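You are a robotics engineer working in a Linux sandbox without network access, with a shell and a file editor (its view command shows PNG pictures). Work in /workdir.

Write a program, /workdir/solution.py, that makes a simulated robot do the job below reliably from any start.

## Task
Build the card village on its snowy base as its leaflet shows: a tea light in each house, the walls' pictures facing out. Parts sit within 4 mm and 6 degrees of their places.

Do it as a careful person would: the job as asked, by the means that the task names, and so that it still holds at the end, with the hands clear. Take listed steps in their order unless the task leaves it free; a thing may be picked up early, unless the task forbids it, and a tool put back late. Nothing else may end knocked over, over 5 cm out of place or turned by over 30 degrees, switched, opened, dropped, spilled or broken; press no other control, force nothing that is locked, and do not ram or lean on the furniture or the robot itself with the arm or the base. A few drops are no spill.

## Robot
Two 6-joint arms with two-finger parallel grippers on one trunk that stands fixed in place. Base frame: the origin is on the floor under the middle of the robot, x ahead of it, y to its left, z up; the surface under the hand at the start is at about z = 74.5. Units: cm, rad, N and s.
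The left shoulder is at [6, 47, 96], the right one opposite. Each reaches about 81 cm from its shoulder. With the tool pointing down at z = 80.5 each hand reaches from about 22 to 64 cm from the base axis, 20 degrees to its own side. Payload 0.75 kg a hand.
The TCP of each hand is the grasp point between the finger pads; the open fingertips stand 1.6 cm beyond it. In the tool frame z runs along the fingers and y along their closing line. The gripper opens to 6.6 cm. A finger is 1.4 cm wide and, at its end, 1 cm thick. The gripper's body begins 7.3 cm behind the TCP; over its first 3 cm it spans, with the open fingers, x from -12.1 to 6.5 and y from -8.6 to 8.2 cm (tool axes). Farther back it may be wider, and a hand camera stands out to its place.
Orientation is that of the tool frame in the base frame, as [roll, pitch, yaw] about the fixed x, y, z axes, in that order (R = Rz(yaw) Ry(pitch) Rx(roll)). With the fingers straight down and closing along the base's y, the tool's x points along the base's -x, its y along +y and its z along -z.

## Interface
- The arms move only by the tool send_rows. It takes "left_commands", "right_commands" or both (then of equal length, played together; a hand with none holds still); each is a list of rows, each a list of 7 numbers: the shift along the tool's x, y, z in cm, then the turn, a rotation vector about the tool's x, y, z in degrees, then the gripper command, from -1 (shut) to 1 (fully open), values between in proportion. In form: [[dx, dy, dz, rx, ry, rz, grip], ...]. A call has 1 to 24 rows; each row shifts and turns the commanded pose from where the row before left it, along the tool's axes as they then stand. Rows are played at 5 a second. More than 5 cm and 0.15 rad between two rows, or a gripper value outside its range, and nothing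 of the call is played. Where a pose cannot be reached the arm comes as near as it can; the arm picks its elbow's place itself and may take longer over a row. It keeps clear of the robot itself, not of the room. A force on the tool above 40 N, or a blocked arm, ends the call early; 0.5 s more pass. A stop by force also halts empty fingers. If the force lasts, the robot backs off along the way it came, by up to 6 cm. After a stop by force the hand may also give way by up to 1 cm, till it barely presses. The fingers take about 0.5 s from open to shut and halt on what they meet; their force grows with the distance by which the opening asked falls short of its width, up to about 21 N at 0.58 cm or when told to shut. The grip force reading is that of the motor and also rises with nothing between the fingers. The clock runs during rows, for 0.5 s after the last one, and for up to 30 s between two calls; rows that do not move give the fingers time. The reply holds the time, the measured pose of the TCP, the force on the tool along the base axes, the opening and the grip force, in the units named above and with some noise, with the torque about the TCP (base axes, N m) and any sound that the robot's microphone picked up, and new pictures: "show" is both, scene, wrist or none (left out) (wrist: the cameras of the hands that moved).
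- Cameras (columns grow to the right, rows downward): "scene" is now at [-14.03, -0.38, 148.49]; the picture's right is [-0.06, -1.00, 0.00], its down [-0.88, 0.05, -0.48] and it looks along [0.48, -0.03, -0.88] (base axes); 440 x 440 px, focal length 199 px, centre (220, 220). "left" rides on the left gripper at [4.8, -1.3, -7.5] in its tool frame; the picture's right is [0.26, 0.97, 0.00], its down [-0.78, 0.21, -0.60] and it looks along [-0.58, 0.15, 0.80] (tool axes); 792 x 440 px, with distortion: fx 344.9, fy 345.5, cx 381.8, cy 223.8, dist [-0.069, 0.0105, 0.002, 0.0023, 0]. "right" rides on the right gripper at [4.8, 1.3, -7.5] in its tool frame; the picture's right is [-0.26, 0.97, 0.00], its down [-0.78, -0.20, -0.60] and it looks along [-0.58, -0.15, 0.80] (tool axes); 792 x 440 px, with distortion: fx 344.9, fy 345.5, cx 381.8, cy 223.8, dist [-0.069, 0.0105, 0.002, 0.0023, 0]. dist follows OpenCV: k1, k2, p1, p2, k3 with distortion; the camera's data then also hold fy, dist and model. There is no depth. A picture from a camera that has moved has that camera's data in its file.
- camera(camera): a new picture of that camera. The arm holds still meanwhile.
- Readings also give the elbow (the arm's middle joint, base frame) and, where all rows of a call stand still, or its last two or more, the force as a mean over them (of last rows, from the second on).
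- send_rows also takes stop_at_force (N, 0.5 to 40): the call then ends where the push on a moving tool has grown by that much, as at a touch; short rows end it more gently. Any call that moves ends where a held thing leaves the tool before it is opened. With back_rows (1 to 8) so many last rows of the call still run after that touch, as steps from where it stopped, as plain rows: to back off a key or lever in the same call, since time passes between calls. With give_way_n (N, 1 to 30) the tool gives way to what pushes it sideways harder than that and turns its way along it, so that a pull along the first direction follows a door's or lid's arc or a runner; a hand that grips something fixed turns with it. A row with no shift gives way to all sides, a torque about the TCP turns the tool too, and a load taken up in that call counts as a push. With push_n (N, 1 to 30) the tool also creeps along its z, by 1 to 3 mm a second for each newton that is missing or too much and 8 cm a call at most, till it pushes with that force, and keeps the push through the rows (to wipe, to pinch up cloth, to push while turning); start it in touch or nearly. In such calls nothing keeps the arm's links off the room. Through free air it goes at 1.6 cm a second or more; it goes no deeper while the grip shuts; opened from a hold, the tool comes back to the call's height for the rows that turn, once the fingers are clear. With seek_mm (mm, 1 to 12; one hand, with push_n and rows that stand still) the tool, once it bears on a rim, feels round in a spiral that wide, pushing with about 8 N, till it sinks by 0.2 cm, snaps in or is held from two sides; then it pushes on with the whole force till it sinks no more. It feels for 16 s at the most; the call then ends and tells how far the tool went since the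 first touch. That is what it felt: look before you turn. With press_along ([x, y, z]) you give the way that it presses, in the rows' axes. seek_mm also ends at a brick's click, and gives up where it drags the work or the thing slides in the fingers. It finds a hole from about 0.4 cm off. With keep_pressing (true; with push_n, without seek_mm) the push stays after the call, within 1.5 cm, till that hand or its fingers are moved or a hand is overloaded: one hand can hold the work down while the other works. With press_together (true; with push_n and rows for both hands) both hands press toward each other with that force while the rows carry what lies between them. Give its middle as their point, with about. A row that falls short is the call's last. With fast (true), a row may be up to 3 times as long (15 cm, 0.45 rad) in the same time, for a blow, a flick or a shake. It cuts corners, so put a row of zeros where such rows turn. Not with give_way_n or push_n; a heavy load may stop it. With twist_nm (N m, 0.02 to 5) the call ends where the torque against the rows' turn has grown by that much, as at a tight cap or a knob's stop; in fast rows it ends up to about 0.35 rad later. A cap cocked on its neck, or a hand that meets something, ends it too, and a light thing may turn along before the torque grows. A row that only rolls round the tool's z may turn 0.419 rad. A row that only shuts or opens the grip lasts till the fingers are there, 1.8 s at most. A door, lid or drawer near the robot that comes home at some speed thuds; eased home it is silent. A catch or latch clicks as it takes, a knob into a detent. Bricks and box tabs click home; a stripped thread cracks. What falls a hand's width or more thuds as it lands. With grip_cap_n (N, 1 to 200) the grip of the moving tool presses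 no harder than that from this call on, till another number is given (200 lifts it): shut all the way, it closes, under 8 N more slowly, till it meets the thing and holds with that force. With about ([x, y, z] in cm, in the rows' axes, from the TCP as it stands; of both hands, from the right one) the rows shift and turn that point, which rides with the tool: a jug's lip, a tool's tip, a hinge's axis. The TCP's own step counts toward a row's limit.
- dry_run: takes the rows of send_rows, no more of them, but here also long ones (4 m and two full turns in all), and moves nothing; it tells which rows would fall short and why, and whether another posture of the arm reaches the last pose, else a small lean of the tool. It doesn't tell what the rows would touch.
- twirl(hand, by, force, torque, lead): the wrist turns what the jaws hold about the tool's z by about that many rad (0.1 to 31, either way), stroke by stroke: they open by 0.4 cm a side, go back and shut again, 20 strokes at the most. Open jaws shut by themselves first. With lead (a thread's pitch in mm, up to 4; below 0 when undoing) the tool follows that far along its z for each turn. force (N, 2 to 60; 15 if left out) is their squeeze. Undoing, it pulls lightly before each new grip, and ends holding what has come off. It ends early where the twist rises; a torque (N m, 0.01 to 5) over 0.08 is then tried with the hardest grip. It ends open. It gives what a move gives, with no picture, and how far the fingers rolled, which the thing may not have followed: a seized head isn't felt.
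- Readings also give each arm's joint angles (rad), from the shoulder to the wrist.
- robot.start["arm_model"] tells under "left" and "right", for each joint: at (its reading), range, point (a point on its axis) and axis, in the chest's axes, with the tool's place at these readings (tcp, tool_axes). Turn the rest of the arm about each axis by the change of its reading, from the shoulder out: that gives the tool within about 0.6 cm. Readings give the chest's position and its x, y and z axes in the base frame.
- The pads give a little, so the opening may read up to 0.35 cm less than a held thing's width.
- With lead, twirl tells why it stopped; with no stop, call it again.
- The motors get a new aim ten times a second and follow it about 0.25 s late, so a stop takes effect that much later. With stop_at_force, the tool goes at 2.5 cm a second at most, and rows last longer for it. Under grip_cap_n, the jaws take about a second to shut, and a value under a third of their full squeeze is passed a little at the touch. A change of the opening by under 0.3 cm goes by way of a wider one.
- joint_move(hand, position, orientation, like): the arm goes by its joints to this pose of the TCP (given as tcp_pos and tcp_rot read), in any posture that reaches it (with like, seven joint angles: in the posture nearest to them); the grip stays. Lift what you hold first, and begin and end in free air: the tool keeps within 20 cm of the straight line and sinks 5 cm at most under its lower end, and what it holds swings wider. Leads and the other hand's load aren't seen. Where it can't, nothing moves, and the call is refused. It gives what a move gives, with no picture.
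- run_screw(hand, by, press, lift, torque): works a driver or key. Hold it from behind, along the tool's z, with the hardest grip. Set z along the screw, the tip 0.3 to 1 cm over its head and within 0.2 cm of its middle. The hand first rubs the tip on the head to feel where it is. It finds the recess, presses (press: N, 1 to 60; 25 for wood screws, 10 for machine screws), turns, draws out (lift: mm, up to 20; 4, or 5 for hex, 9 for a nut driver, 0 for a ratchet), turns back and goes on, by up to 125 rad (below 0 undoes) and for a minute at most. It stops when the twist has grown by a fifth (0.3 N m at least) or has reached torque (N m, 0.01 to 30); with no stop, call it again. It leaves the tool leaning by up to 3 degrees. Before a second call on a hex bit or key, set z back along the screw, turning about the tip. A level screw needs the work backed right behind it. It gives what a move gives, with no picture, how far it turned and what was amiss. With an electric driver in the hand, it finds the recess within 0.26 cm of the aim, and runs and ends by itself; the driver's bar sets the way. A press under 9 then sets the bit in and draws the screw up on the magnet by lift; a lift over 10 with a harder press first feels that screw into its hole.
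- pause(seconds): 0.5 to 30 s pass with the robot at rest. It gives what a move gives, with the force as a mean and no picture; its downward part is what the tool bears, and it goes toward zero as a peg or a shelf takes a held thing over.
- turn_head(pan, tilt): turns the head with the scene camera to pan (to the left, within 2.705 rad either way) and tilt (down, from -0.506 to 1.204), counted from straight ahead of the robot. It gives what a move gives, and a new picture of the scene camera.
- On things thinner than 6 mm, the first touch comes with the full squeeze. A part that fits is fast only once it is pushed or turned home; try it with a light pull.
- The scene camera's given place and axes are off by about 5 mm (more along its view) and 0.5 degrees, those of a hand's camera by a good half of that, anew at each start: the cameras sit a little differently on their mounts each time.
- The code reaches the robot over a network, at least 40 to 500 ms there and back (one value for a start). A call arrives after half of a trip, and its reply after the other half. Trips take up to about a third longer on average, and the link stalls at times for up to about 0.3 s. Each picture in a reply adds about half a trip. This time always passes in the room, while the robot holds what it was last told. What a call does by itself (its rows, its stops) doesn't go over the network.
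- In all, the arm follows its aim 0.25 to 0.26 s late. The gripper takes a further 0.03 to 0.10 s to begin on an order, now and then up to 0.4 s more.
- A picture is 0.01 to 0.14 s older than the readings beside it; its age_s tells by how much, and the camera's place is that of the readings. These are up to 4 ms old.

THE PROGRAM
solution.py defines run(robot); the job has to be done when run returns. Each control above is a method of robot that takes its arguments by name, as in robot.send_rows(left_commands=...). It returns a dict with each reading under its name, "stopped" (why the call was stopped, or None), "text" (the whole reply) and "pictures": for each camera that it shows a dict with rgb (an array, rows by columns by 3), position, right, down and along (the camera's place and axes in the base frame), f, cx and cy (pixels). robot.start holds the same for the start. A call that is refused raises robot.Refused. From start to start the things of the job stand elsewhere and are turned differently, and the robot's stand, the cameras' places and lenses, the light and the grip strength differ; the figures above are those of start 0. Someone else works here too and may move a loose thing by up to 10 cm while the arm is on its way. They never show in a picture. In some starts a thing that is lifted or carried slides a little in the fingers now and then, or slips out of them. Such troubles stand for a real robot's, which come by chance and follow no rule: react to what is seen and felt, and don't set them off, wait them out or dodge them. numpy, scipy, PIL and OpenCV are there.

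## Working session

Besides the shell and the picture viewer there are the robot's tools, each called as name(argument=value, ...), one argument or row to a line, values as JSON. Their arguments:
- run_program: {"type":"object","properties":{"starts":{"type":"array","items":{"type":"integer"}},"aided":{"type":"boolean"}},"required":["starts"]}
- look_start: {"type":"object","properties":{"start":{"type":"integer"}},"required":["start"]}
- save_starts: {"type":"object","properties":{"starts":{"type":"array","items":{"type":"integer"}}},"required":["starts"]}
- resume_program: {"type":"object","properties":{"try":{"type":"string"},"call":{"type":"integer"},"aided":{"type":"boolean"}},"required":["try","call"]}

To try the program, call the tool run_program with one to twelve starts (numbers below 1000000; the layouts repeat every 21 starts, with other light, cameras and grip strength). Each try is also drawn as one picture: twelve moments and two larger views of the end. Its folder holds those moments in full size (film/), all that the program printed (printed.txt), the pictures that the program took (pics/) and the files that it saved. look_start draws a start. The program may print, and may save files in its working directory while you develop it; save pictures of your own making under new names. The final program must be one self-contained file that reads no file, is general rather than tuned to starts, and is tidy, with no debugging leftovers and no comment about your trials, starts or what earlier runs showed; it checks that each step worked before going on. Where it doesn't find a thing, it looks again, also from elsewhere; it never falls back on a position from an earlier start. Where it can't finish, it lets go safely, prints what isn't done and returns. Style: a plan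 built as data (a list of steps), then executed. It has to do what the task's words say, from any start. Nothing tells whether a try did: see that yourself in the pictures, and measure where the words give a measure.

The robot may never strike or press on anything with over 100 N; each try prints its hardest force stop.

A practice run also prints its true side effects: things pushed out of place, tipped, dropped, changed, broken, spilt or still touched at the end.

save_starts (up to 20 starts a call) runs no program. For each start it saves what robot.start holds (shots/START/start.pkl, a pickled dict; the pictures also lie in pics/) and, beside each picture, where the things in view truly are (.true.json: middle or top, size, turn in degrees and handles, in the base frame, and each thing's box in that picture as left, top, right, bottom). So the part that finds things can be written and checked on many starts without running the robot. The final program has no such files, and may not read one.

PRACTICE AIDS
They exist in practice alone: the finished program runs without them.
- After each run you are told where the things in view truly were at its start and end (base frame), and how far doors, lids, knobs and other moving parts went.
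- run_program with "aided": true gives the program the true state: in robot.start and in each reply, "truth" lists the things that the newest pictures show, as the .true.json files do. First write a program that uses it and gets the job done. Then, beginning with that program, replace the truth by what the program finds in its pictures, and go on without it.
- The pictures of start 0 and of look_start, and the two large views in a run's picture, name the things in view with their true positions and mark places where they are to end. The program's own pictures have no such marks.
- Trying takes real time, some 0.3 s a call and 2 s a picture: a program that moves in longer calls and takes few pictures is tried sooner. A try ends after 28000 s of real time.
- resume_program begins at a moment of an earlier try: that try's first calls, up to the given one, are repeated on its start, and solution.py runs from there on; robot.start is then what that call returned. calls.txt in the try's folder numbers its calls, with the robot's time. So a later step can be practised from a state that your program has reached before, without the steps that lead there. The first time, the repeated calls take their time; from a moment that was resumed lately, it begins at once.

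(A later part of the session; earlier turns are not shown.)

```bash
cd /workdir; cat src/a_geom.py src/b_shapes.py src/c_vision.py
```

```text
import collections
import contextlib
import functools
import itertools

import cv2
import numpy as np
from scipy.ndimage import binary_dilation, binary_erosion
from scipy.optimize import least_squares
from scipy.spatial import ConvexHull
from scipy.spatial.transform import Rotation

# ---------------------------------------------------------------- poses (4 x 4, cm)

X, Y, Z = np.eye(3)
DEG = np.pi / 180
TABLE = 74.5


def shift(x=0.0, y=0.0, z=0.0):
    T = np.eye(4)
    T[:3, 3] = x, y, z
    return T


def spin(vector):
    T = np.eye(4)
    T[:3, :3] = cv2.Rodrigues(np.asarray(vector, float))[0]
    return T


def turn(axis, degrees):
    return spin(axis * degrees * DEG)


def inverse(T):
    out = np.eye(4)
    out[:3, :3] = T[:3, :3].T
    out[:3, 3] = -T[:3, :3].T @ T[:3, 3]
    return out


def apply(T, points):
    return np.asarray(points, float) @ T[:3, :3].T + T[:3, 3]


def step(twist):
    """The pose that a shift and a rotation vector lead to."""
    T = spin(twist[3:])
    T[:3, 3] = twist[:3]
    return T


def steps(twists):
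    """The same for many twists."""
    poses = np.tile(np.eye(4), (len(twists), 1, 1))
    poses[:, :3, :3], poses[:, :3, 3] = Rotation.from_rotvec(twists[:, 3:]).as_matrix(), twists[:, :3]
    return poses


def between(A, B):
    """Shift and rotation vector from pose A to pose B, in the axes of A."""
    T = inverse(A) @ B
    return np.r_[T[:3, 3], Rotation.from_matrix(T[:3, :3]).as_rotvec()]


def apart(A, B):
    """Distance (cm) and angle (degrees) between two poses."""
    twist = between(A, B)
    return np.linalg.norm(twist[:3]), np.linalg.norm(twist[3:]) / DEG


def blend(A, B, part):
    return A @ step(between(A, B) * part)


def adjoint(T):
    R = T[:3, :3]
    return np.block([[R, np.cross(T[:3, 3], R.T).T], [np.zeros((3, 3)), R]])


def yaw(T):
    return np.arctan2(T[1, 0], T[0, 0]) / DEG


def spread(*sizes):
    """Six sizes in cm and rad, from two or six in cm and degrees."""
    return np.repeat(sizes, 6 // len(sizes)) * np.repeat([1, DEG], 3)


def unit(v):
    return v / np.maximum(np.linalg.norm(v, axis=-1, keepdims=True), 1e-9)


# ---------------------------------------------------------------- arm kinematics

SIGN = {"left": 1, "right": -1}
UPPER_ARM, UPPER_BEND, FOREARM, WRIST_TO_TCP = 30.59, 0.1962, 30.0, 19.97
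LIMITS = np.array([[-3.054, 3.054], [-1.815, 1.2217], [0.035, 3.1067],
                   [-3.054, 3.054], [-1.8326, 2.199], [-3.054, 3.054]])
DOWN = turn(Y, 180)


def shoulder(side):
    return np.array([6.0, 47.0 * SIGN[side], 96.0])


def chain(side, q):
    """The frames of the six joints and of the tool."""
    up = -SIGN[side] * Z
    frames = [shift(*shoulder(side)) @ spin(up * q[0])]
    frames.append(frames[-1] @ spin(Y * q[1]))
    elbow = UPPER_ARM * np.array([np.sin(UPPER_BEND), 0, np.cos(UPPER_BEND)])
    frames.append(frames[-1] @ shift(*elbow) @ spin(Y * q[2]))
    frames.append(frames[-1] @ shift(z=FOREARM) @ spin(up * q[3]))
    frames.append(frames[-1] @ spin(Y * q[4]))
    frames.append(frames[-1] @ spin(up * q[5]))
    frames.append(frames[-1] @ shift(z=WRIST_TO_TCP))
    return frames


def forward(side, q):
    return chain(side, q)[-1]


def jacobian(side, q):
    """The tool's twist, in its own axes, for each joint's turn."""
    frames = chain(side, q)
    axes = np.array([F[:3, 1] if i in (1, 2, 4) else -SIGN[side] * F[:3, 2] for i, F in enumerate(frames[:6])])
    arms = frames[6][:3, 3] - np.array([F[:3, 3] for F in frames[:6]])
    R = frames[6][:3, :3]
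    return np.vstack([(np.cross(axes, arms) @ R).T, (axes @ R).T])


def joints_for(side, T):
    """Joint angles (elbow up, wrist bent down) for one tool pose or many; NaN beyond the arm's length."""
    x, y, z = np.moveaxis(T[..., :3, 3] - T[..., :3, 2] * WRIST_TO_TCP - shoulder(side), -1, 0)
    cosine = (x * x + y * y + z * z - UPPER_ARM ** 2 - FOREARM ** 2) / (2 * UPPER_ARM * FOREARM)
    heading, bend = np.arctan2(y, x), np.arccos(np.where(abs(cosine) < 1, cosine, np.nan))
    lean = np.arctan2(np.hypot(x, y), z) - np.arctan2(FOREARM * np.sin(bend), UPPER_ARM + FOREARM * cosine)
    c, s, ch, sh = np.cos(lean + bend), np.sin(lean + bend), np.cos(heading), np.sin(heading)
    axes = np.array([[ch * c, sh * c, -s], [-sh, ch, 0 * c], [ch * s, sh * s, c]])
    M, g = np.einsum("ij...,...jk->ik...", axes, T[..., :3, :3]), -SIGN[side]
    return np.stack([g * heading, lean - UPPER_BEND, bend + UPPER_BEND, g * np.arctan2(M[1, 2], M[0, 2]),
                     np.arccos(np.clip(M[2, 2], -1, 1)), g * np.arctan2(M[2, 1], -M[2, 0])], -1)


def mount(side):
    """The hand camera's nominal pose in the tool frame."""
    g = SIGN[side]
    u, _, v = np.linalg.svd(np.array([[0.256 * g, 0.967, 0], [-0.776, 0.205 * g, -0.597], [-0.577, 0.153 * g, 0.803]]).T)
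    T = shift(4.81, -1.29 * g, -7.47)
    T[:3, :3] = u @ v
    return T



# ---------------------------------------------------------------- what the things look like

RED, BLUE, FIR, MINT = (165, 38, 34), (75, 135, 175), (38, 108, 60), (145, 178, 148)
WHITE, CREAM, FLAME, BRICK = (220, 220, 218), (225, 218, 198), (215, 170, 75), (115, 52, 42)
WOOD, GRAVEL, RING, KRAFT = (175, 145, 102), (150, 135, 112), (175, 160, 135), (170, 140, 100)
CUT, STAR, SHADE = (165, 155, 135), (190, 150, 35), (85, 60, 35)
PAINT = {"red": RED, "blue": BLUE}

BOARD = 1.4             # thickness of the base and of the rack
CARD = 0.3              # thickness of a card
TAB = 0.8               # length of the tab under a card
TAB_WIDTH = {"door": 4.0, "gable": 2.8, "window": 3.4, "short": 3.0, "tall": 5.4}
PLOTS = {"red": (-4.9, 1.2), "blue": (4.9, 1.2)}
LAWNS = {"red": (-12.6, -2.2), "blue": (12.6, -2.2)}
RACK_ROWS = {-3.1: (-22.05, "red window, short, blue window, red door, short, red window"),
             3.1: (-19.95, "blue door, tall, red gable, blue window, blue gable, tall")}
RACK_PITCH = 8.4
WALL_OFFSET = 2.95      # from the middle of a plot to its slots
WALL_SIDES = (("door", 0), ("window", 90), ("gable", 180), ("window", 270))
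EAVES = {"red": 5.0, "blue": 7.0}
GABLE = 3.15            # height of a gable above the eaves
RIDGE = 4.06            # height of a roof's ridge above its lower edges
LEAN = 5.6              # how far (degrees) a card can lean in a slot of the base; positive toward its picture
OPEN = 6.6              # the gripper's full opening


def rectangle(x, y, half_x, half_y):
    return np.array([(x - half_x, y - half_y), (x + half_x, y - half_y),
                     (x + half_x, y + half_y), (x - half_x, y + half_y)])


def circle(x, y, radius, count=48, arc=360):
    angles = np.linspace(0, arc * DEG, count, endpoint=arc < 360)
    return np.c_[x + radius * np.cos(angles), y + radius * np.sin(angles)]


def mirrored(right_half):
    """The whole outline of a shape that is symmetric about x = 0."""
    half = np.array(right_half, float)
    return np.vstack([half, half[half[:, 0] > 0][::-1] * (-1, 1)])


def flat(points, z=0.0):
    return np.c_[points, np.full(len(points), z)]


def box(xs, ys, zs):
    return np.array(list(itertools.product(xs, ys, zs)), float)


class Shape:
    """A thing's coloured edges and patches, the triangles that hide what lies behind, and its bulk."""

    def __init__(self):
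        self.edges = np.zeros((0, 15))      # point, tangent, face normal, colour inside, colour outside
        self.patches = np.zeros((0, 10))    # point, normal, colour, whether it is present
        self.triangles = np.zeros((0, 3, 3))
        self.hulls = []
        self.hides_itself = False

    def line(self, frame, corners, inside, outside=None, closed=True, gap=0.3):
        """Edges in the plane z = 0 of a frame, seen from +z, with the inside to their left."""
        corners = np.asarray(corners, float)
        ends = np.roll(corners, -1, 0)
        for a, b in list(zip(corners, ends))[:None if closed else -1]:
            count = max(1, round(np.linalg.norm(b - a) / gap))
            points = apply(frame, flat(a + (b - a) * (np.arange(count)[:, None] + 0.5) / count))
            rest = np.r_[frame[:3, :2] @ unit(b - a), frame[:3, 2], inside, outside or (np.nan,) * 3]
            self.edges = np.vstack([self.edges, np.c_[points, np.tile(rest, (count, 1))]])

    def paint(self, frame, points, colour, present=True):
        """Spots, seen from +z, that have a colour or must not have it."""
        rest = np.r_[frame[:3, 2], colour, present]
        self.patches = np.vstack([self.patches, np.c_[apply(frame, flat(points)), np.tile(rest, (len(points), 1))]])

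    def sheet(self, frame, corners, thickness=CARD):
        """A convex plate below the plane z = 0 of a frame."""
        p = apply(frame, flat(corners, -thickness / 2))
        self.triangles = np.vstack([self.triangles, [(p[0], p[i], p[i + 1]) for i in range(1, len(p) - 1)]])
        self.hulls.append(ConvexHull(apply(frame, np.vstack([flat(corners), flat(corners, -thickness)]))))

    def block(self, corners):
        self.hulls.append(ConvexHull(corners))
        self.triangles = np.vstack([self.triangles, corners[self.hulls[-1].simplices]])

    def corners(self):
        return np.vstack([hull.points[hull.vertices] for hull in self.hulls])

    def bounds(self):
        return self.corners.min(0)[:, None], self.corners.max(0)[:, None]

    def dots(self):
        """Points all over the surface."""
        points = []
        for a, b, c in np.vstack([hull.points[hull.simplices] for hull in self.hulls]):
            count = int(max(np.linalg.norm([a - b, b - c, c - a], axis=1)) / 0.4) + 1
            i, j = np.triu_indices(count + 1)
            points.append(a + np.outer(i, b - a) / count + np.outer(j - i, c - a) / count)
        points = np.vstack([self.corners] + points)
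        pitch = max(0.7, np.ptp(points, axis=0).max() / 25)
        return points[np.unique(np.floor(points / pitch), axis=0, return_index=True)[1]]

    def planes(self):
        """The bounding planes of each hull, as many for each."""
        sets = [np.unique(hull.equations.round(5), axis=0) for hull in self.hulls]
        return np.array([np.resize(planes, (max(map(len, sets)), 4)) for planes in sets], np.float32)

    def gap(self, pose, points):
        """The least distance between the shape, standing at a pose, and some points."""
        back = inverse(pose)
        local = (back[:3, :3] @ points.T + back[:3, 3:]).astype(np.float32)
        low, high = self.bounds
        local = local[:, ((local > low - 4) & (local < high + 4)).all(0)]
        return float((self.planes[..., :3] @ local + self.planes[..., 3:]).max(1).min(initial=4.0))


def base_shape():
    """Base frame: z = 0 on its top, x toward the blue plot, the paths on the side of -y."""
    shape, top = Shape(), np.eye(4)
    shape.line(top, rectangle(0, 0, 16, 5.75), WHITE, WOOD, gap=0.6)
    shape.paint(top, box((-15, -10, 0, 10, 15), (-4.9, 1.5, 4.7), [0])[:, :2], WHITE)
    for colour, (x, y) in PLOTS.items():
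        for kind, side in WALL_SIDES:
            frame = shift(x, y) @ turn(Z, side)
            shape.line(frame, [(-3.1, -3.5), (3.1, -3.5)], PAINT[colour], WHITE, False)
            shape.line(frame, rectangle(0, -WALL_OFFSET, TAB_WIDTH[kind] / 2 + 0.16, 0.285)[::-1], PAINT[colour], WHITE)
        for side in (-1, 1):
            shape.line(top, [(x + 1.1 * side, -4 - 1.6 * side), (x + 1.1 * side, -4 + 1.6 * side)], GRAVEL, WHITE, False)
        shape.line(shift(x, y, 0.4), circle(0, 0, 2.35), RING)
        shape.line(top, circle(*LAWNS[colour], 2.305), MINT, WHITE)
        shape.paint(top, np.vstack([rectangle(x, y, 2.7, 2.7), circle(x, y, 1.2, 6)]), PAINT[colour])
        shape.paint(top, rectangle(*LAWNS[colour], 1.0, 1.2), MINT)
    shape.block(box((-16, 16), (-5.75, 5.75), (-BOARD, 0)))
    return shape


@functools.lru_cache(None)
def rack_shape(empty_slots=()):
    """Rack frame: z = 0 on its top, x along its rows, the cards' pictures on the side of -y."""
    shape = Shape()
    for x, y, kind in empty_slots:
        shape.line(np.eye(4), rectangle(x, y, TAB_WIDTH[kind] / 2 + 0.08, 0.17)[::-1], WOOD, SHADE)
    shape.block(box((-25.9, 25.9), (-5.1, 5.1), (-BOARD, 0)))
    return shape


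def card_outline(kind, colour):
    if kind == "short":
        return mirrored([(1.2, -TAB), (1.5, 0.35 - TAB), (1.5, 0), (2.7, 0), (2.7, 0.25), (1.62, 2.2), (2.25, 2.2), (1.25, 4.2),
                         (1.75, 4.2), (0.78, 6.0), (0.45, 6.0), (0.18, 5.4), (0.18, 3.0)])
    if kind == "tall":
        return mirrored([(0, 3.0), (0.18, 3.0), (0.18, 0.6), (0.45, 0), (2.7, 0), (2.7, 0.25), (1.72, 2.2), (2.3, 2.2),
                         (1.32, 4.2), (1.8, 4.2), (0.9, 6.0), (1.3, 6.0), (0.65, 7.6), (0.9, 7.6), (0, 9.2)])
    tab, eaves = TAB_WIDTH[kind] / 2, EAVES[colour]
    top = [(2.75, 0), (2.75, eaves)] if kind == "window" else [(3.1, 0), (3.1, eaves + 0.05), (0, eaves + GABLE)]
    return mirrored([(tab - 0.3, -TAB), (tab, 0.35 - TAB), (tab, 0)] + top)


def card_shape(kind, colour):
    """Card frame: x along the card, z up from its shoulders, the picture on the side of -y."""
    shape, outline = Shape(), card_outline(kind, colour)
    front = turn(X, 90) @ shift(z=CARD / 2)
    paint = PAINT.get(colour, FIR)
    plain = {"door": [(-2.2, 1.2), (2.2, 1.2), (-2.1, 3.2), (2.1, 3.2), (0, EAVES.get(colour, 0) + 0.6)],
             "gable": [(-1.6, 1.4), (1.6, 1.4), (0, 2.4), (-1.6, 3.6), (1.6, 3.6)],
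             "window": [(-1.4, 0.7), (1.4, 0.7), (0, 1.0), (0, 3.7)],
             "short": [(-1.2, 1.0), (1.2, 1.0), (0, 1.6), (-0.8, 3), (0.8, 3)],
             "tall": [(-1.2, 1.4), (1.2, 1.4), (0, 3.6), (0, 4.8), (0, 6.2)]}[kind]
    for face, tone in ((front, paint), (turn(Z, 180) @ front, KRAFT if colour else FIR)):
        shape.line(face, outline, tone)
        if tone != KRAFT:
            shape.paint(face, plain, tone)
    shape.edges[(shape.edges[:, 2] > 7.5) & (kind == "tall"), 9:12] = STAR
    for a, b in zip(outline, np.roll(outline, -1, 0)):
        length, slope = np.linalg.norm(b - a), np.arctan2(*(b - a)[::-1]) / DEG
        if length > 1.5 and min(abs(a[0]), abs(b[0])) != 0.18:
            for side in (0, 180):
                strip = turn(X, 90) @ shift(*(a + b) / 2) @ turn(Z, slope) @ turn(X, 90) @ turn(Z, side)
                shape.line(strip, [(-length / 2, -CARD / 2), (length / 2, -CARD / 2)], CUT, closed=False, gap=0.45)
    if kind == "window":
        rows = (2.55,) if colour == "red" else (2.15, 5.15)
    else:
        rows = (5.15,) if (kind, colour) == ("door", "blue") else ()
    for x, z in itertools.product((-1.4, 1.4), rows):
        shape.line(front, rectangle(x, z, 0.8, 0.95)[::-1], paint, WHITE)
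    if kind == "door":
        arch = np.vstack([(1.2, 0.1), circle(0, 2.35, 1.2, 13, 180), (-1.2, 0.1)])
        shape.line(front, arch[::-1], paint, WHITE, False)
    if kind == "gable":
        shape.line(front, circle(0, EAVES[colour] + 0.25, 0.95, 24)[::-1], paint, WHITE)
    upper = outline[outline[:, 1] >= 0]
    shape.sheet(front, upper[ConvexHull(upper).vertices])
    if kind != "tall":
        shape.sheet(front, rectangle(0, -TAB / 2, TAB_WIDTH[kind] / 2, TAB / 2))
    return shape


def roof_shape():
    """Roof frame: z = 0 under its lower edges, the ridge along y."""
    shape, length = Shape(), 3.83 * np.sqrt(2)
    shape.hides_itself = True
    for side in (0, 180):
        slope = turn(Z, side) @ shift(z=RIDGE) @ turn(Y, 45)
        shape.line(slope, rectangle(length / 2, 0, length / 2, 3.8), WHITE, closed=False)
        shape.sheet(slope, rectangle(length / 2, 0, length / 2, 3.8))
        shape.paint(slope, box((2, 4.5), (-3, 0, 3), [0])[:, :2], WHITE)
        shape.paint(slope, box([0.5], (-3, 3), [0])[:, :2], WHITE)
        shape.paint(turn(Z, side), [(5.2, -2.5), (5.2, 2.5), (-2.8, 5.2), (2.8, 5.2)], WHITE, False)
    for side, foot in ((0, RIDGE), (90, RIDGE - 0.8), (180, RIDGE), (270, RIDGE - 0.8)):
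        wall = turn(Z, side) @ turn(X, 90) @ shift(z=0.8)
        shape.line(wall, [(-0.8, 5.6), (-0.8, RIDGE - 0.8), (0, foot), (0.8, RIDGE - 0.8), (0.8, 5.6)], BRICK, closed=False)
        shape.paint(wall, [(0, 4.4), (0, 5.2)], BRICK)
    shape.block(box((-0.8, 0.8), (-0.8, 0.8), (3.3, 6.1)))
    return shape


def light_shape():
    """Tea light frame: z = 0 under the middle of its body."""
    shape, top = Shape(), shift(z=1.7)
    shape.line(top, circle(0, 0, 1.9), CREAM)
    shape.paint(top, circle(0, 0, 1.3, 10), CREAM)
    shape.paint(shift(z=2.5), [(0, 0)], FLAME)
    shape.paint(np.eye(4), circle(0, 0, 3.4, 10), CREAM, False)
    shape.sheet(top, circle(0, 0, 1.9, 10), 1.7)
    shape.block(box((-0.35, 0.35), (-0.35, 0.35), (1.7, 3.6)))
    return shape


@functools.lru_cache(None)
def part_shape(kind, colour):
    return roof_shape() if kind == "roof" else light_shape() if kind == "light" else card_shape(kind, colour)


@functools.lru_cache(None)
def hand_shape(side, opening):
    """Tool frame: two fingers, their rail, the camera, a bracket and the wrist."""
    shape = Shape()
    for way in (-1, 1):
        cuts = ((1.6, 0.68, (0, 0.45)), (-5.4, 2.7, (0.4, 2.3)), (-7.0, 2.7, (0.5, 2.3)))
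        shape.block(np.vstack([box((-x, x), way * (opening / 2 + np.array(ys)), [z]) for z, x, ys in cuts]))
        shape.block(box((-2.8, 2.8), way * (opening / 2 + np.array([2.0, 4.5])), (-7.0, -5.1)))
    half = max(7.9, 5.4 + opening / 2)
    shape.block(box((-2.8, 2.8), (-half, half), (-10.5, -7.0)))
    shape.hulls.append(ConvexHull(mount(side)[:3, 3] + box((-1.3, 1.8), (-1.3, 1.3), (-2.5, 0.6))))
    shape.block(box((-12.4, -2), (-2.6, 2.6), (-14, -8.8)))
    shape.block(box((-4.5, 4.5), (-4.5, 4.5), (-24, -10.5)))
    return shape


def forearm_shape():
    """In the frame of the fourth joint, from the wrist back past the elbow."""
    shape = Shape()
    shape.block(box((-4, 4), (-4.5, 4.5), (-FOREARM - 4, 0)))
    return shape

# ---------------------------------------------------------------- fitting shapes to pictures

def tint(rgb):
    """Hue and saturation of colours, whatever their brightness."""
    logs = np.log(np.maximum(rgb, 0) + 12.0)
    return logs[..., ::2] - logs[..., 1:2]


def likeness(seen, wanted, breadth=0.2):
    """How well seen colours fit wanted ones, from 0 to 1."""
    want = tint(wanted)
    width = breadth * (1 + np.linalg.norm(want, axis=-1))
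    hue = ((tint(seen) - want) ** 2).sum(-1) / width ** 2
    level = np.log((seen.max(-1) + 5) / (wanted.max(-1) + 5))
    return np.exp(-0.5 * (hue + (np.maximum(level - 0.3, 0) / 0.25) ** 2 + (np.minimum(level + 0.8, 0) / 0.4) ** 2))


class Body:
    """Anything whose pose is estimated: a thing on the table or a hand."""

    def __init__(self, name, pose, shape=None):
        self.name, self.pose, self.shape = name, pose, shape or Shape()

    def covers(self, points, margin):
        """Which points lie over or under the body, or within a margin of that."""
        low, high = self.shape.bounds
        local = apply(inverse(self.pose), points)[..., :2]
        return ((local > low[:2, 0] - margin) & (local < high[:2, 0] + margin)).all(-1)


def mesh(bodies):
    """The triangles of some bodies, in the room."""
    return np.vstack([np.zeros((0, 3, 3))] + [apply(body.pose, body.shape.triangles) for body in bodies])


class Tie:
    """The belief that a body stands at anchor.pose @ offset (or at offset), give or take sigma (cm, degrees)."""

    def __init__(self, body, offset, sigma, anchor=None):
        self.body, self.offset, self.anchor = body, offset, anchor
        self.sigma = spread(*sigma)


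class View:
    """A picture, taken by a camera that rides on a body."""

    def __init__(self, picture, body, mounting, balance=1.0, arms=()):
        self.rgb, self.body, self.mounting, self.balance, self.arms = picture["rgb"], body, mounting, balance, list(arms)
        self.focal = np.array([picture["f"], picture.get("fy", picture["f"])])
        self.centre = np.array([picture["cx"], picture["cy"]])
        self.distortion = picture.get("dist", np.zeros(5))
        self.size = np.array(self.rgb.shape[1::-1])

    def image(self):
        return cv2.GaussianBlur((self.rgb * self.balance).astype(np.float32), (0, 0), 0.7)

    @property
    def pose(self):
        return self.body.pose @ self.mounting

    def pixels(self, points):
        """Where points of the room lie in the picture; far outside it if they are out of sight."""
        local = apply(inverse(self.pose), points)
        depth = np.maximum(local[..., 2], 0.5)
        x, y = np.clip(local[..., 0] / depth, -1.8, 1.8), np.clip(local[..., 1] / depth, -1.8, 1.8)
        k1, k2, p1, p2, _ = self.distortion
        r2 = x * x + y * y
        scale = 1 + r2 * (k1 + k2 * r2)
        bent = np.stack([x * scale + 2 * p1 * x * y + p2 * (r2 + 2 * x * x),
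                         y * scale + 2 * p2 * x * y + p1 * (r2 + 2 * y * y)], -1)
        return np.where(local[..., 2:] > 0.5, bent * self.focal + self.centre, -1e3)

    def shows(self, pixels, border=3):
        return ((pixels > border) & (pixels < self.size - 1 - border)).all(-1)

    def colours(self, pixels):
        grid = pixels.reshape(-1, pixels.shape[-2], 2).astype(np.float32)
        parts = [cv2.remap(self.image, grid[i:i + 30000], None, cv2.INTER_LINEAR, borderMode=cv2.BORDER_REPLICATE)
                 for i in range(0, len(grid), 30000)]
        return np.vstack(parts).reshape(*pixels.shape[:-1], 3)

    def sees(self, points, bodies, border=3):
        """Which points are in the picture, and behind neither these bodies nor the arms."""
        seen = self.shows(self.pixels(points), border)
        rays, corners = points[seen] - self.pose[:3, 3], mesh([*bodies, *self.arms]) - self.pose[:3, 3]
        volume = np.linalg.det(corners)
        walls = np.cross(corners, np.roll(corners, -1, 1)) * np.sign(volume)[:, None, None]
        a, b, c = rays.astype(np.float32) @ walls.transpose(1, 2, 0).astype(np.float32)
        reach = 1 - 0.35 / np.linalg.norm(rays, axis=1, keepdims=True)
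        seen[seen] = ~((a > 0) & (b > 0) & (c > 0) & ((a + b + c) * reach > abs(volume))).any(1)
        return seen


class Edges:
    """The edges of some bodies that a view should show, and where the picture has them."""

    def __init__(self, view, bodies, blockers):
        self.view, self.bodies = view, bodies
        eye = view.pose[:3, 3]
        rows, owners = [np.zeros((0, 15))], [np.zeros(0, int)]
        for index, body in enumerate(bodies):
            edges = body.shape.edges
            points = apply(body.pose, edges[:, :3])
            facing = (unit(eye - points) * (edges[:, 6:9] @ body.pose[:3, :3].T)).sum(1) > 0.04
            keep = np.flatnonzero(facing & view.shows(view.pixels(points)))
            if len(keep):
                keep = keep[view.sees(points[keep], [b for b in blockers if b is not body or b.shape.hides_itself])]
            rows.append(edges[keep])
            owners.append(np.full(len(keep), index))
        self.rows, self.owner = np.vstack(rows), np.concatenate(owners)
        points, tangents, normals = self.placed(0), self.placed(3), self.placed(6)
        self.plain = (unit(eye - points) * normals).sum(1) > 0.2        # not seen at a graze
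        self.start = view.pixels(points)
        along = unit(view.pixels(points + 0.01 * tangents) - self.start)
        self.inward = along[:, ::-1] * (1, -1)

    def placed(self, column):
        """Points (column 0) or directions of the edges in the room."""
        poses = np.array([b.pose for b in self.bodies])[self.owner]
        turned = np.einsum("nij,nj->ni", poses[:, :3, :3], self.rows[:, column:column + 3])
        return turned + poses[:, :3, 3] if column == 0 else turned

    def scores(self, reach):
        """For each edge, how much each place across it, up to reach pixels off, looks like that edge."""
        offsets = np.arange(-reach - 3, reach + 3.1, 0.5)
        seen = self.view.colours(self.start[:, None] + offsets[:, None] * self.inward[:, None])
        inside, outside = self.rows[:, None, 9:12], self.rows[:, None, 12:15]
        change = seen[:, 7:-5] - seen[:, 5:-7]
        strength = np.linalg.norm(change, axis=-1)
        like = likeness(seen, inside)
        within, beyond = like[:, 10:-2], like[:, 2:-10]
        agree = np.maximum((unit(change) * unit(np.nan_to_num(inside - outside))).sum(-1), 0)
        differ = np.maximum(1 - beyond / np.maximum(within, 0.05), 0.25)
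        known = np.isfinite(outside[..., 0])
        trust = within * np.where(known, agree ** 2, differ)
        return offsets[6:-6], strength * np.where(known, agree, 1), trust

    def match(self, reach):
        """Finds each edge within reach pixels: sets its offset and the weight of the find."""
        offsets, strength, trust = self.scores(reach + 0.5)
        before, here, after = strength[:, :-2], strength[:, 1:-1], strength[:, 2:]
        quality = ((here >= before) & (here > after)) * trust[:, 1:-1] * here ** 2 / (here ** 2 + 64)
        best = (quality * np.sqrt(here) * np.exp(-(offsets[1:-1] / reach) ** 2)).argmax(1)
        at = np.arange(len(best)), best
        bow = np.minimum(before[at] - 2 * here[at] + after[at], -1e-6)
        self.found = offsets[1:-1][best] + 0.25 * np.clip((before[at] - after[at]) / bow, -1, 1)
        self.weight = np.where(quality[at] > 0.1, quality[at], 0)

    def errors(self):
        """Each edge's distance from its find in pixels, and how that changes as its point moves in the room."""
        points = self.placed(0)
        pixels = self.view.pixels(points)
        slopes = np.stack([((self.view.pixels(points + 0.01 * axis) - pixels) * self.inward).sum(1) / 0.01
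                           for axis in (X, Y, Z)], 1)
        return ((pixels - self.start) * self.inward).sum(1) - self.found, slopes, points


def leverage(pose, points, slopes):
    """Carries slopes at points over to a twist of the pose that the points ride on."""
    R = pose[:3, :3]
    return np.c_[slopes @ R, np.cross(points - pose[:3, 3], slopes) @ R]


def solve(sets, ties, scale):
    """One robust least-squares step for all tied bodies; returns the covariance of each."""
    free = list(dict.fromkeys(tie.body for tie in ties))
    slot = {body: slice(6 * i, 6 * i + 6) for i, body in enumerate(free)}
    rows, errors = [], []
    for tie in ties:
        J = np.zeros((6, 6 * len(free)))
        J[:, slot[tie.body]] = np.eye(6)
        if tie.anchor in slot:
            J[:, slot[tie.anchor]] = -adjoint(inverse(tie.offset))
        expected = tie.offset if tie.anchor is None else tie.anchor.pose @ tie.offset
        rows.append(J / tie.sigma[:, None])
        errors.append(between(expected, tie.body.pose) / tie.sigma)
    for edges in sets:
        error, slopes, points = edges.errors()
        J = np.zeros((len(error), 6 * len(free)))
        if edges.view.body in slot:
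            J[:, slot[edges.view.body]] -= leverage(edges.view.body.pose, points, slopes)
        for index, body in enumerate(edges.bodies):
            if body in slot:
                own = edges.owner == index
                J[own, slot[body]] += leverage(body.pose, points[own], slopes[own])
        weight = np.sqrt(edges.weight) / (1 + (error / scale) ** 2) / max(scale, 0.8)
        rows.append(J * weight[:, None])
        errors.append(error * weight)
    J, error = np.vstack(rows), np.concatenate(errors)
    covariance = np.linalg.inv(J.T @ J)
    change = -covariance @ (J.T @ error)
    for body in free:
        body.pose = body.pose @ step(change[slot[body]])
    return {body: covariance[slot[body], slot[body]] for body in free}


def fit(views, bodies, blockers, ties, reaches):
    """Moves the tied bodies till the shapes match the pictures, searching ever more narrowly."""
    for reach in reaches:
        sets = [edges for edges in (Edges(view, bodies, blockers) for view in views) if len(edges.rows)]
        for edges in sets:
            edges.match(reach)
        for scale in (reach / 1.5, reach / 2.5, reach / 3):
            covariance = solve(sets, ties, scale)
    return sets, covariance


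def support(sets, *bodies):
    """How many edges of some bodies the pictures confirm, and how many they should show."""
    good = total = 0
    for edges in sets:
        own = edges.plain & np.isin(edges.owner, [i for i, body in enumerate(edges.bodies) if body in bodies])
        good += (own & (edges.weight > 0) & (abs(edges.errors()[0]) < 1.0)).sum()
        total += own.sum()
    return good, total


def slide(view, bodies, blockers, reach):
    """The shift of the picture, up to reach pixels, that best lays the shapes' colours on it."""
    edges = Edges(view, bodies, blockers)
    if not len(edges.rows):
        return np.zeros(2)
    every = slice(None, None, max(1, len(edges.rows) // 250))
    start, inward, inside = edges.start[every], edges.inward[every], edges.rows[every, 9:12]
    best = np.zeros(2)
    for span, pitch in ((reach, 4), (4, 1)):
        grid = best + np.array(list(itertools.product(np.arange(-span, span + 1, pitch), repeat=2)))
        within, beyond = (likeness(view.colours(start + grid[:, None] + d * inward), inside) for d in (pitch + 1, -pitch - 1))
        score = (within * (1 - beyond)).sum(1) * (1 - 0.2 * (grid ** 2).sum(1) / reach ** 2)
        best = grid[score.argmax()]
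    return best
```

```bash
cd /workdir; cat src/d_search.py src/e_arm.py
```

```text
# ---------------------------------------------------------------- searching pictures

def leaning(seen, wanted):
    """How clearly seen colours are wanted ones, even if blurred into the wood of the table, from 0 to 1."""
    have, want = tint(seen) - tint(WOOD), tint(wanted) - tint(WOOD)
    size = np.linalg.norm(want, axis=-1)
    part = np.clip((have * want).sum(-1) / size ** 2, 0, 1.1)
    astray = ((have - part[..., None] * want) ** 2).sum(-1) / (0.07 + 0.2 * size) ** 2
    level = np.log((seen.max(-1) + 5) / (wanted.max(-1) + 5))
    return np.clip(2 * part - 0.35, 0, 1) * np.exp(-0.5 * (astray + (np.maximum(abs(level + 0.3) - 0.55, 0) / 0.25) ** 2))


def rate(views, bodies, poses, blockers):
    """How well the views show all the colours of a body, and of those that ride on it, at each of many poses."""
    seats = [inverse(bodies[0].pose) @ body.pose for body in bodies]
    spots = np.vstack([np.c_[apply(seat, body.shape.patches[:, :3]), body.shape.patches[:, 3:6] @ seat[:3, :3].T,
                             body.shape.patches[:, 6:]] for seat, body in zip(seats, bodies)])
    groups = (spots[:, None, 6:] == np.unique(spots[:, 6:], axis=0)).all(-1)
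    shares = groups / groups.sum(0)
    counts = np.full((len(poses), groups.shape[1]), 0.3)
    scores, middles = 0.02 * counts, poses[:, :3] @ np.r_[spots[:, :3].mean(0), 1]
    for view, first in itertools.product(views, range(0, len(poses), 5000)):
        some = first + np.flatnonzero(view.sees(middles[first:first + 5000], blockers))
        if len(some):
            turns = poses[some, :3, :3].transpose(0, 2, 1)
            points = spots[:, :3] @ turns + poses[some, None, :3, 3]
            pixels = view.pixels(points)
            shown = view.shows(pixels) & ((unit(view.pose[:3, 3] - points) * (spots[:, 3:6] @ turns)).sum(-1) > 0.15)
            like = leaning(view.colours(pixels), spots[:, 6:9])
            scores[some] += (shown * np.where(spots[:, 9] > 0, like, 1 - like)) @ shares
            counts[some] += shown @ shares
    return np.exp(np.log(scores / counts + 0.01).mean(1))


def hunt(views, bodies, poses, pitch, blockers, count=8):
    """The best places for a body among and between poses that lie a pitch apart, with their ratings."""
    ratings, dice = rate(views, bodies, poses, blockers), np.random.default_rng(0)
    for _ in range(count):
        best = poses[ratings.argmax()]
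        alike = np.linalg.norm(poses[:, :3, :3] - best[:3, :3], axis=(1, 2)) <= 4.5 * max(pitch[3:])
        ratings[alike & (np.linalg.norm(poses[:, :3, 3] - best[:3, 3], axis=1) < 3 * max(pitch[:3]))] = -1
        for size in (0.6, 0.25):
            near = best @ steps(np.vstack([np.zeros(6), dice.normal(0, size, (80, 6)) * pitch]))
            closer = rate(views, bodies, near, blockers)
            best = near[closer.argmax()]
        yield closer.max(), best


def bare_wood(view, parts):
    """The pixels of a view that show nothing but the table."""
    mask = (likeness(view.image, np.float32(WOOD), 0.1) > 0.5).astype(np.uint8)
    for part in parts:
        cv2.fillConvexPoly(mask, cv2.convexHull(view.pixels(apply(part.pose, part.shape.corners)).astype(np.int32)), 0)
    _, labels, sizes, _ = cv2.connectedComponentsWithStats(cv2.morphologyEx(mask, cv2.MORPH_OPEN, np.ones((3, 3))))
    return (labels > 0) & (sizes[labels, cv2.CC_STAT_AREA] > 0.06 * view.focal.prod())


class Relief:
    """How high the things on the table may be, at most: all is taken to be full till a camera has looked through it."""

    CELL = 1.5
    STEEP, TALLEST = 3.3, 31    # what is tall leans back, as a leaflet on its stand does

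    def __init__(self):
        axes = np.arange(26, 90, self.CELL), np.arange(-63, 64, self.CELL), np.arange(0, 32, self.CELL) + TABLE
        self.points = np.stack(np.meshgrid(*axes, indexing="ij"), -1)
        self.free = np.zeros(self.points.shape[:3], bool)

    def carve(self, view, parts):
        pixels = view.pixels(self.points)
        shown = view.shows(pixels)
        columns, rows = pixels[shown].round().astype(int).T
        self.free[shown] |= bare_wood(view, parts)[rows, columns]

    def surface(self, known):
        """Points on the outside of all that stands about, apart from the known things."""
        bare = np.any([self.free[..., 0]] + [thing.covers(self.points[..., 0, :], 1.6) for thing in known], axis=0)
        xs = self.points[..., 0, 0]
        inland = xs - np.maximum.accumulate(np.where(bare, xs, xs.min() - self.CELL))
        heights = self.points[..., 2] - TABLE
        full = np.logical_and.accumulate(~self.free & (heights < np.minimum(self.STEEP * inland, self.TALLEST)[..., None]), -1)
        full |= binary_dilation(full, np.ones((1, 7, 1))) & ~self.free & (heights > 8)      # boards overhang their feet
        return self.points[full & ~binary_erosion(full, border_value=1) & (heights > 0)]


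# ---------------------------------------------------------------- one arm

class Trouble(Exception):
    """A step did not go as it should."""


class NoWay(Trouble):
    """A hand cannot get somewhere."""


def read_pose(reply, side):
    T = shift(*reply[side + "_tcp_pos"])
    T[:3, :3] = Rotation.from_euler("xyz", reply[side + "_tcp_rot"]).as_matrix()
    return T


class Arm:
    """An arm with soft joints, whose readings are corrected by what its camera sees."""

    # Likely sizes of the errors: joint zeros, the shoulder's place, the camera's seat.
    DOUBT = np.r_[np.array([1.2, 1, 1.5, 3, 3, 3]) * DEG, 1.2, 1.2, 0.4, spread(0.35, 0.35)]

    def __init__(self, robot, side):
        self.robot, self.side = robot, side
        self.errors, self.sightings, self.trim = np.zeros(15), [], np.eye(4)
        self.lead = np.array([[5, -4, -7, 3, 2, 4], [-6, -32, -20, -4, -8, -7]]) / 1000    # aim less reading, each way
        self.hand, self.forearm = Body(side + " hand", np.eye(4)), Body(side + " forearm", np.eye(4), forearm_shape())
        self.grip, self.held, self.hold = OPEN, None, None
        self.read(robot.start)
        self.aim = self.q

    def read(self, reply):
        self.reply = reply
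        self.q = joints_for(self.side, read_pose(reply, self.side))
        if np.isnan(self.q).any():
            self.q = np.delete(reply[self.side + "_joint angles"], 2)
        self.opening = reply[self.side + "_gripper_width"]
        self.refresh()

    def refresh(self):
        self.hand.pose, self.forearm.pose = self.tool(self.q), self.frames(self.q)[3]
        self.hand.shape = hand_shape(self.side, round(self.opening, 1))
        if self.held:
            self.held.pose = self.hand.pose @ self.hold

    def frames(self, q):
        return self.trim @ shift(*self.errors[6:9]) @ np.array(chain(self.side, q + self.errors[:6]))

    def tool(self, q):
        return self.frames(q)[-1]

    @property
    def mounting(self):
        return mount(self.side) @ step(self.errors[9:])

    def postures(self, poses):
        """The readings that put the tool at poses, and how far (rad) each stays from the end of the arm's range."""
        q = joints_for(self.side, inverse(self.trim @ shift(*self.errors[6:9])) @ poses) - self.errors[:6]
        ends = 6 * (np.ptp(LIMITS, axis=1) / 2 - abs(q - LIMITS.mean(1))).min(-1)
        return q, np.nan_to_num(np.minimum.reduce([q[..., 2] - UPPER_BEND, q[..., 4], ends]))

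    def posture(self, pose, spare=0.3):
        q, ease = self.postures(pose)
        return q if ease > spare else None

    def calibrate(self):
        """Finds the errors that best explain where the camera was seen to be at each reading; returns the worst misfit (cm)."""
        def misfit(e):
            rows = [between(shift(*e[6:9]) @ forward(self.side, q + e[:6]) @ mount(self.side) @ step(e[9:]), seen)
                    / spread(0.06, 0.12) for q, seen in self.sightings]
            return np.concatenate(rows + [e / self.DOUBT])
        self.errors = least_squares(misfit, self.errors, loss="soft_l1", f_scale=2, x_scale=self.DOUBT, ftol=1e-4).x
        self.refresh()
        return max(apart(self.tool(q) @ self.mounting, seen)[0] for q, seen in self.sightings)

    def anchor(self):
        """Makes the commanded pose a known one."""
        position, orientation = (list(self.reply[f"{self.side}_tcp_{name}"]) for name in ("pos", "rot"))
        self.aim, like = self.q, list(self.reply[self.side + "_joint angles"])
        with contextlib.suppress(self.robot.Refused):
            self.read(self.robot.joint_move(hand=self.side, position=position, orientation=orientation, like=like))

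    def row(self, twist):
        return [*map(float, twist / spread(1, 1)), float(np.clip(2 * self.grip / OPEN - 1, -1, 1))]

    def play(self, aims, **options):
        """Sends the joints through these aims."""
        rows, last = [], self.aim
        for aim in aims:
            distance, angle = apart(forward(self.side, last), forward(self.side, aim))
            stops = [forward(self.side, q) for q in np.linspace(last, aim, 2 + int(max(distance / 4.5, angle / 7.5)))]
            rows += [self.row(twist) for twist in map(between, stops, stops[1:])]
            last = aim
        for first in range(0, len(rows), 24):
            reply = self.robot.send_rows(**{self.side + "_commands": rows[first:first + 24]}, **options)
            self.read(reply)
            if reply["stopped"] or "out of reach" in reply["text"]:
                self.anchor()
                raise Trouble(f"the {self.side} arm was stopped: {reply['stopped'] or 'out of reach'}")
        self.aim = last

    def jaws(self, opening):
        self.grip = opening
        self.play([self.aim] * 3)

    def relax(self):
        """Aims about where the joints are, so that the hand pushes on nothing."""
        behind = np.clip(self.aim - self.q, self.lead[1], self.lead[0])
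        behind[1] = self.lead[:, 1].mean()
        self.play(np.linspace(self.aim, self.q + behind, 4)[1:])

    @property
    def strain(self):
        """How far (cm) the tool is held back from its aim by more than the joints' friction."""
        behind = self.aim - self.q
        return np.linalg.norm(jacobian(self.side, self.q)[:3] @ (behind - np.clip(behind, self.lead[1], self.lead[0])))

    def follow(self, path):
        """Goes through these readings, aiming past them by as much as the joints trail."""
        path = np.array(path)
        ways = np.tanh(np.diff(path, axis=0, prepend=[self.q]) / 0.001)
        lead, aims = np.clip(self.aim - self.q, self.lead[1], self.lead[0]), []
        for q, way in zip(path, ways):
            lead = lead + abs(way) * (np.where(way > 0, *self.lead) - lead)
            aims.append(q + lead)
        self.play(aims)

    def line(self, pose, pace=0.5):
        """Moves the tool straight to a pose, by about pace cm a row."""
        distance, angle = apart(self.hand.pose, pose)
        count = int(max(distance, angle / 5) / pace) + 1
        path = [self.posture(blend(self.hand.pose, pose, (i + 1) / count), 0.1) for i in range(count)]
        if any(q is None for q in path) or abs(np.diff([self.q] + path, axis=0)).max() > 0.5:
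            raise NoWay(f"the {self.side} arm cannot go straight there")
        self.follow(path)

    def levers(self, offset):
        """How a frame at an offset from the tool moves, in its own axes, for each joint's turn."""
        return adjoint(inverse(offset)) @ jacobian(self.side, self.q + self.errors[:6])

    def settle(self, goal, offset, tolerance, height=0.0, effort=1.2):
        """Nudges the joints till a frame at an offset from the tool is at its goal; returns the error left, in tolerances.

        With a height, the frame stays that far above the goal, on the arc along which the shoulder alone would lower it.
        The arm gives up where its strain exceeds the effort."""
        weigh, grain = np.diag(1 / spread(*tolerance)), np.array([1.5, 1, 1, 0.6, 0.6, 1.2]) * DEG
        if height:
            arc = self.levers(offset)[:, 1] / self.levers(offset)[2, 1]
            goal = goal @ step(height * arc)
            weigh[:2, 2] = -weigh[:2, :2] @ arc[:2]
        for left in range(10, -1, -1):
            error = weigh @ between(self.hand.pose @ offset, goal)
            if abs(error).max() < 1 or self.strain > effort or not left:
                return abs(error).max()
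            J = weigh @ self.levers(offset)
            change = 0.85 * np.linalg.solve(J.T @ J + np.diag(grain ** -2.0), J.T @ error)
            way = np.sign(change) * (abs(change) * np.linalg.norm(J, axis=0) > 0.35)
            slack = way * np.where(way > 0, *self.lead) - 0.1 * np.ptp(self.lead, axis=0)
            before, further = self.q, np.maximum(way * (self.aim - self.q), slack)
            self.play(np.linspace(self.aim, np.where(way, self.q + change + way * further, self.aim), 4)[1:])
            for row, sign in enumerate((1, -1)):
                moved = (way == sign) & (sign * (self.q - before) > 0.002) & (self.strain < 1.2)
                self.lead[row, moved] += 0.3 * np.clip(self.aim - self.q - self.lead[row], -0.01, 0.01)[moved]

    def sink(self, depth, upright=True):
        """Lowers the load with the wrist left still: straight down, or by the shoulder alone."""
        levers, change = self.levers(self.hold)[:3, :3], np.zeros(6)
        change[:3] = np.linalg.solve(levers, -depth * Z) if upright else -depth * Y / levers[2, 1]
        start, moving = self.q + np.where(change > 0, *self.lead), abs(change) > 0.003
        self.play([np.where(moving, start + part * change, self.aim) for part in np.linspace(0, 1, 3 + int(depth / 0.25))])

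    def wriggle(self):
        """Shakes the wrist and the heading loose while the shoulder keeps pressing."""
        middle = np.where(np.arange(6) == 1, self.aim, self.q + self.lead.mean(0) / 2 + (self.aim - self.q) / 2)
        swing = (np.ptp(self.lead, axis=0) / 2 + (0.001, 0, 0, 0.006, 0.006, 0.014)) * (1, 0, 1, 1, 1, 1)
        phases = np.outer(np.arange(12), (1, 0, 1, 1, 1, 1.5)) * np.pi / 3 + (0, 0, 0.5 * np.pi, 0, 0.5 * np.pi, 0)
        self.play([*(middle + swing * np.sin(phases)), middle])
```

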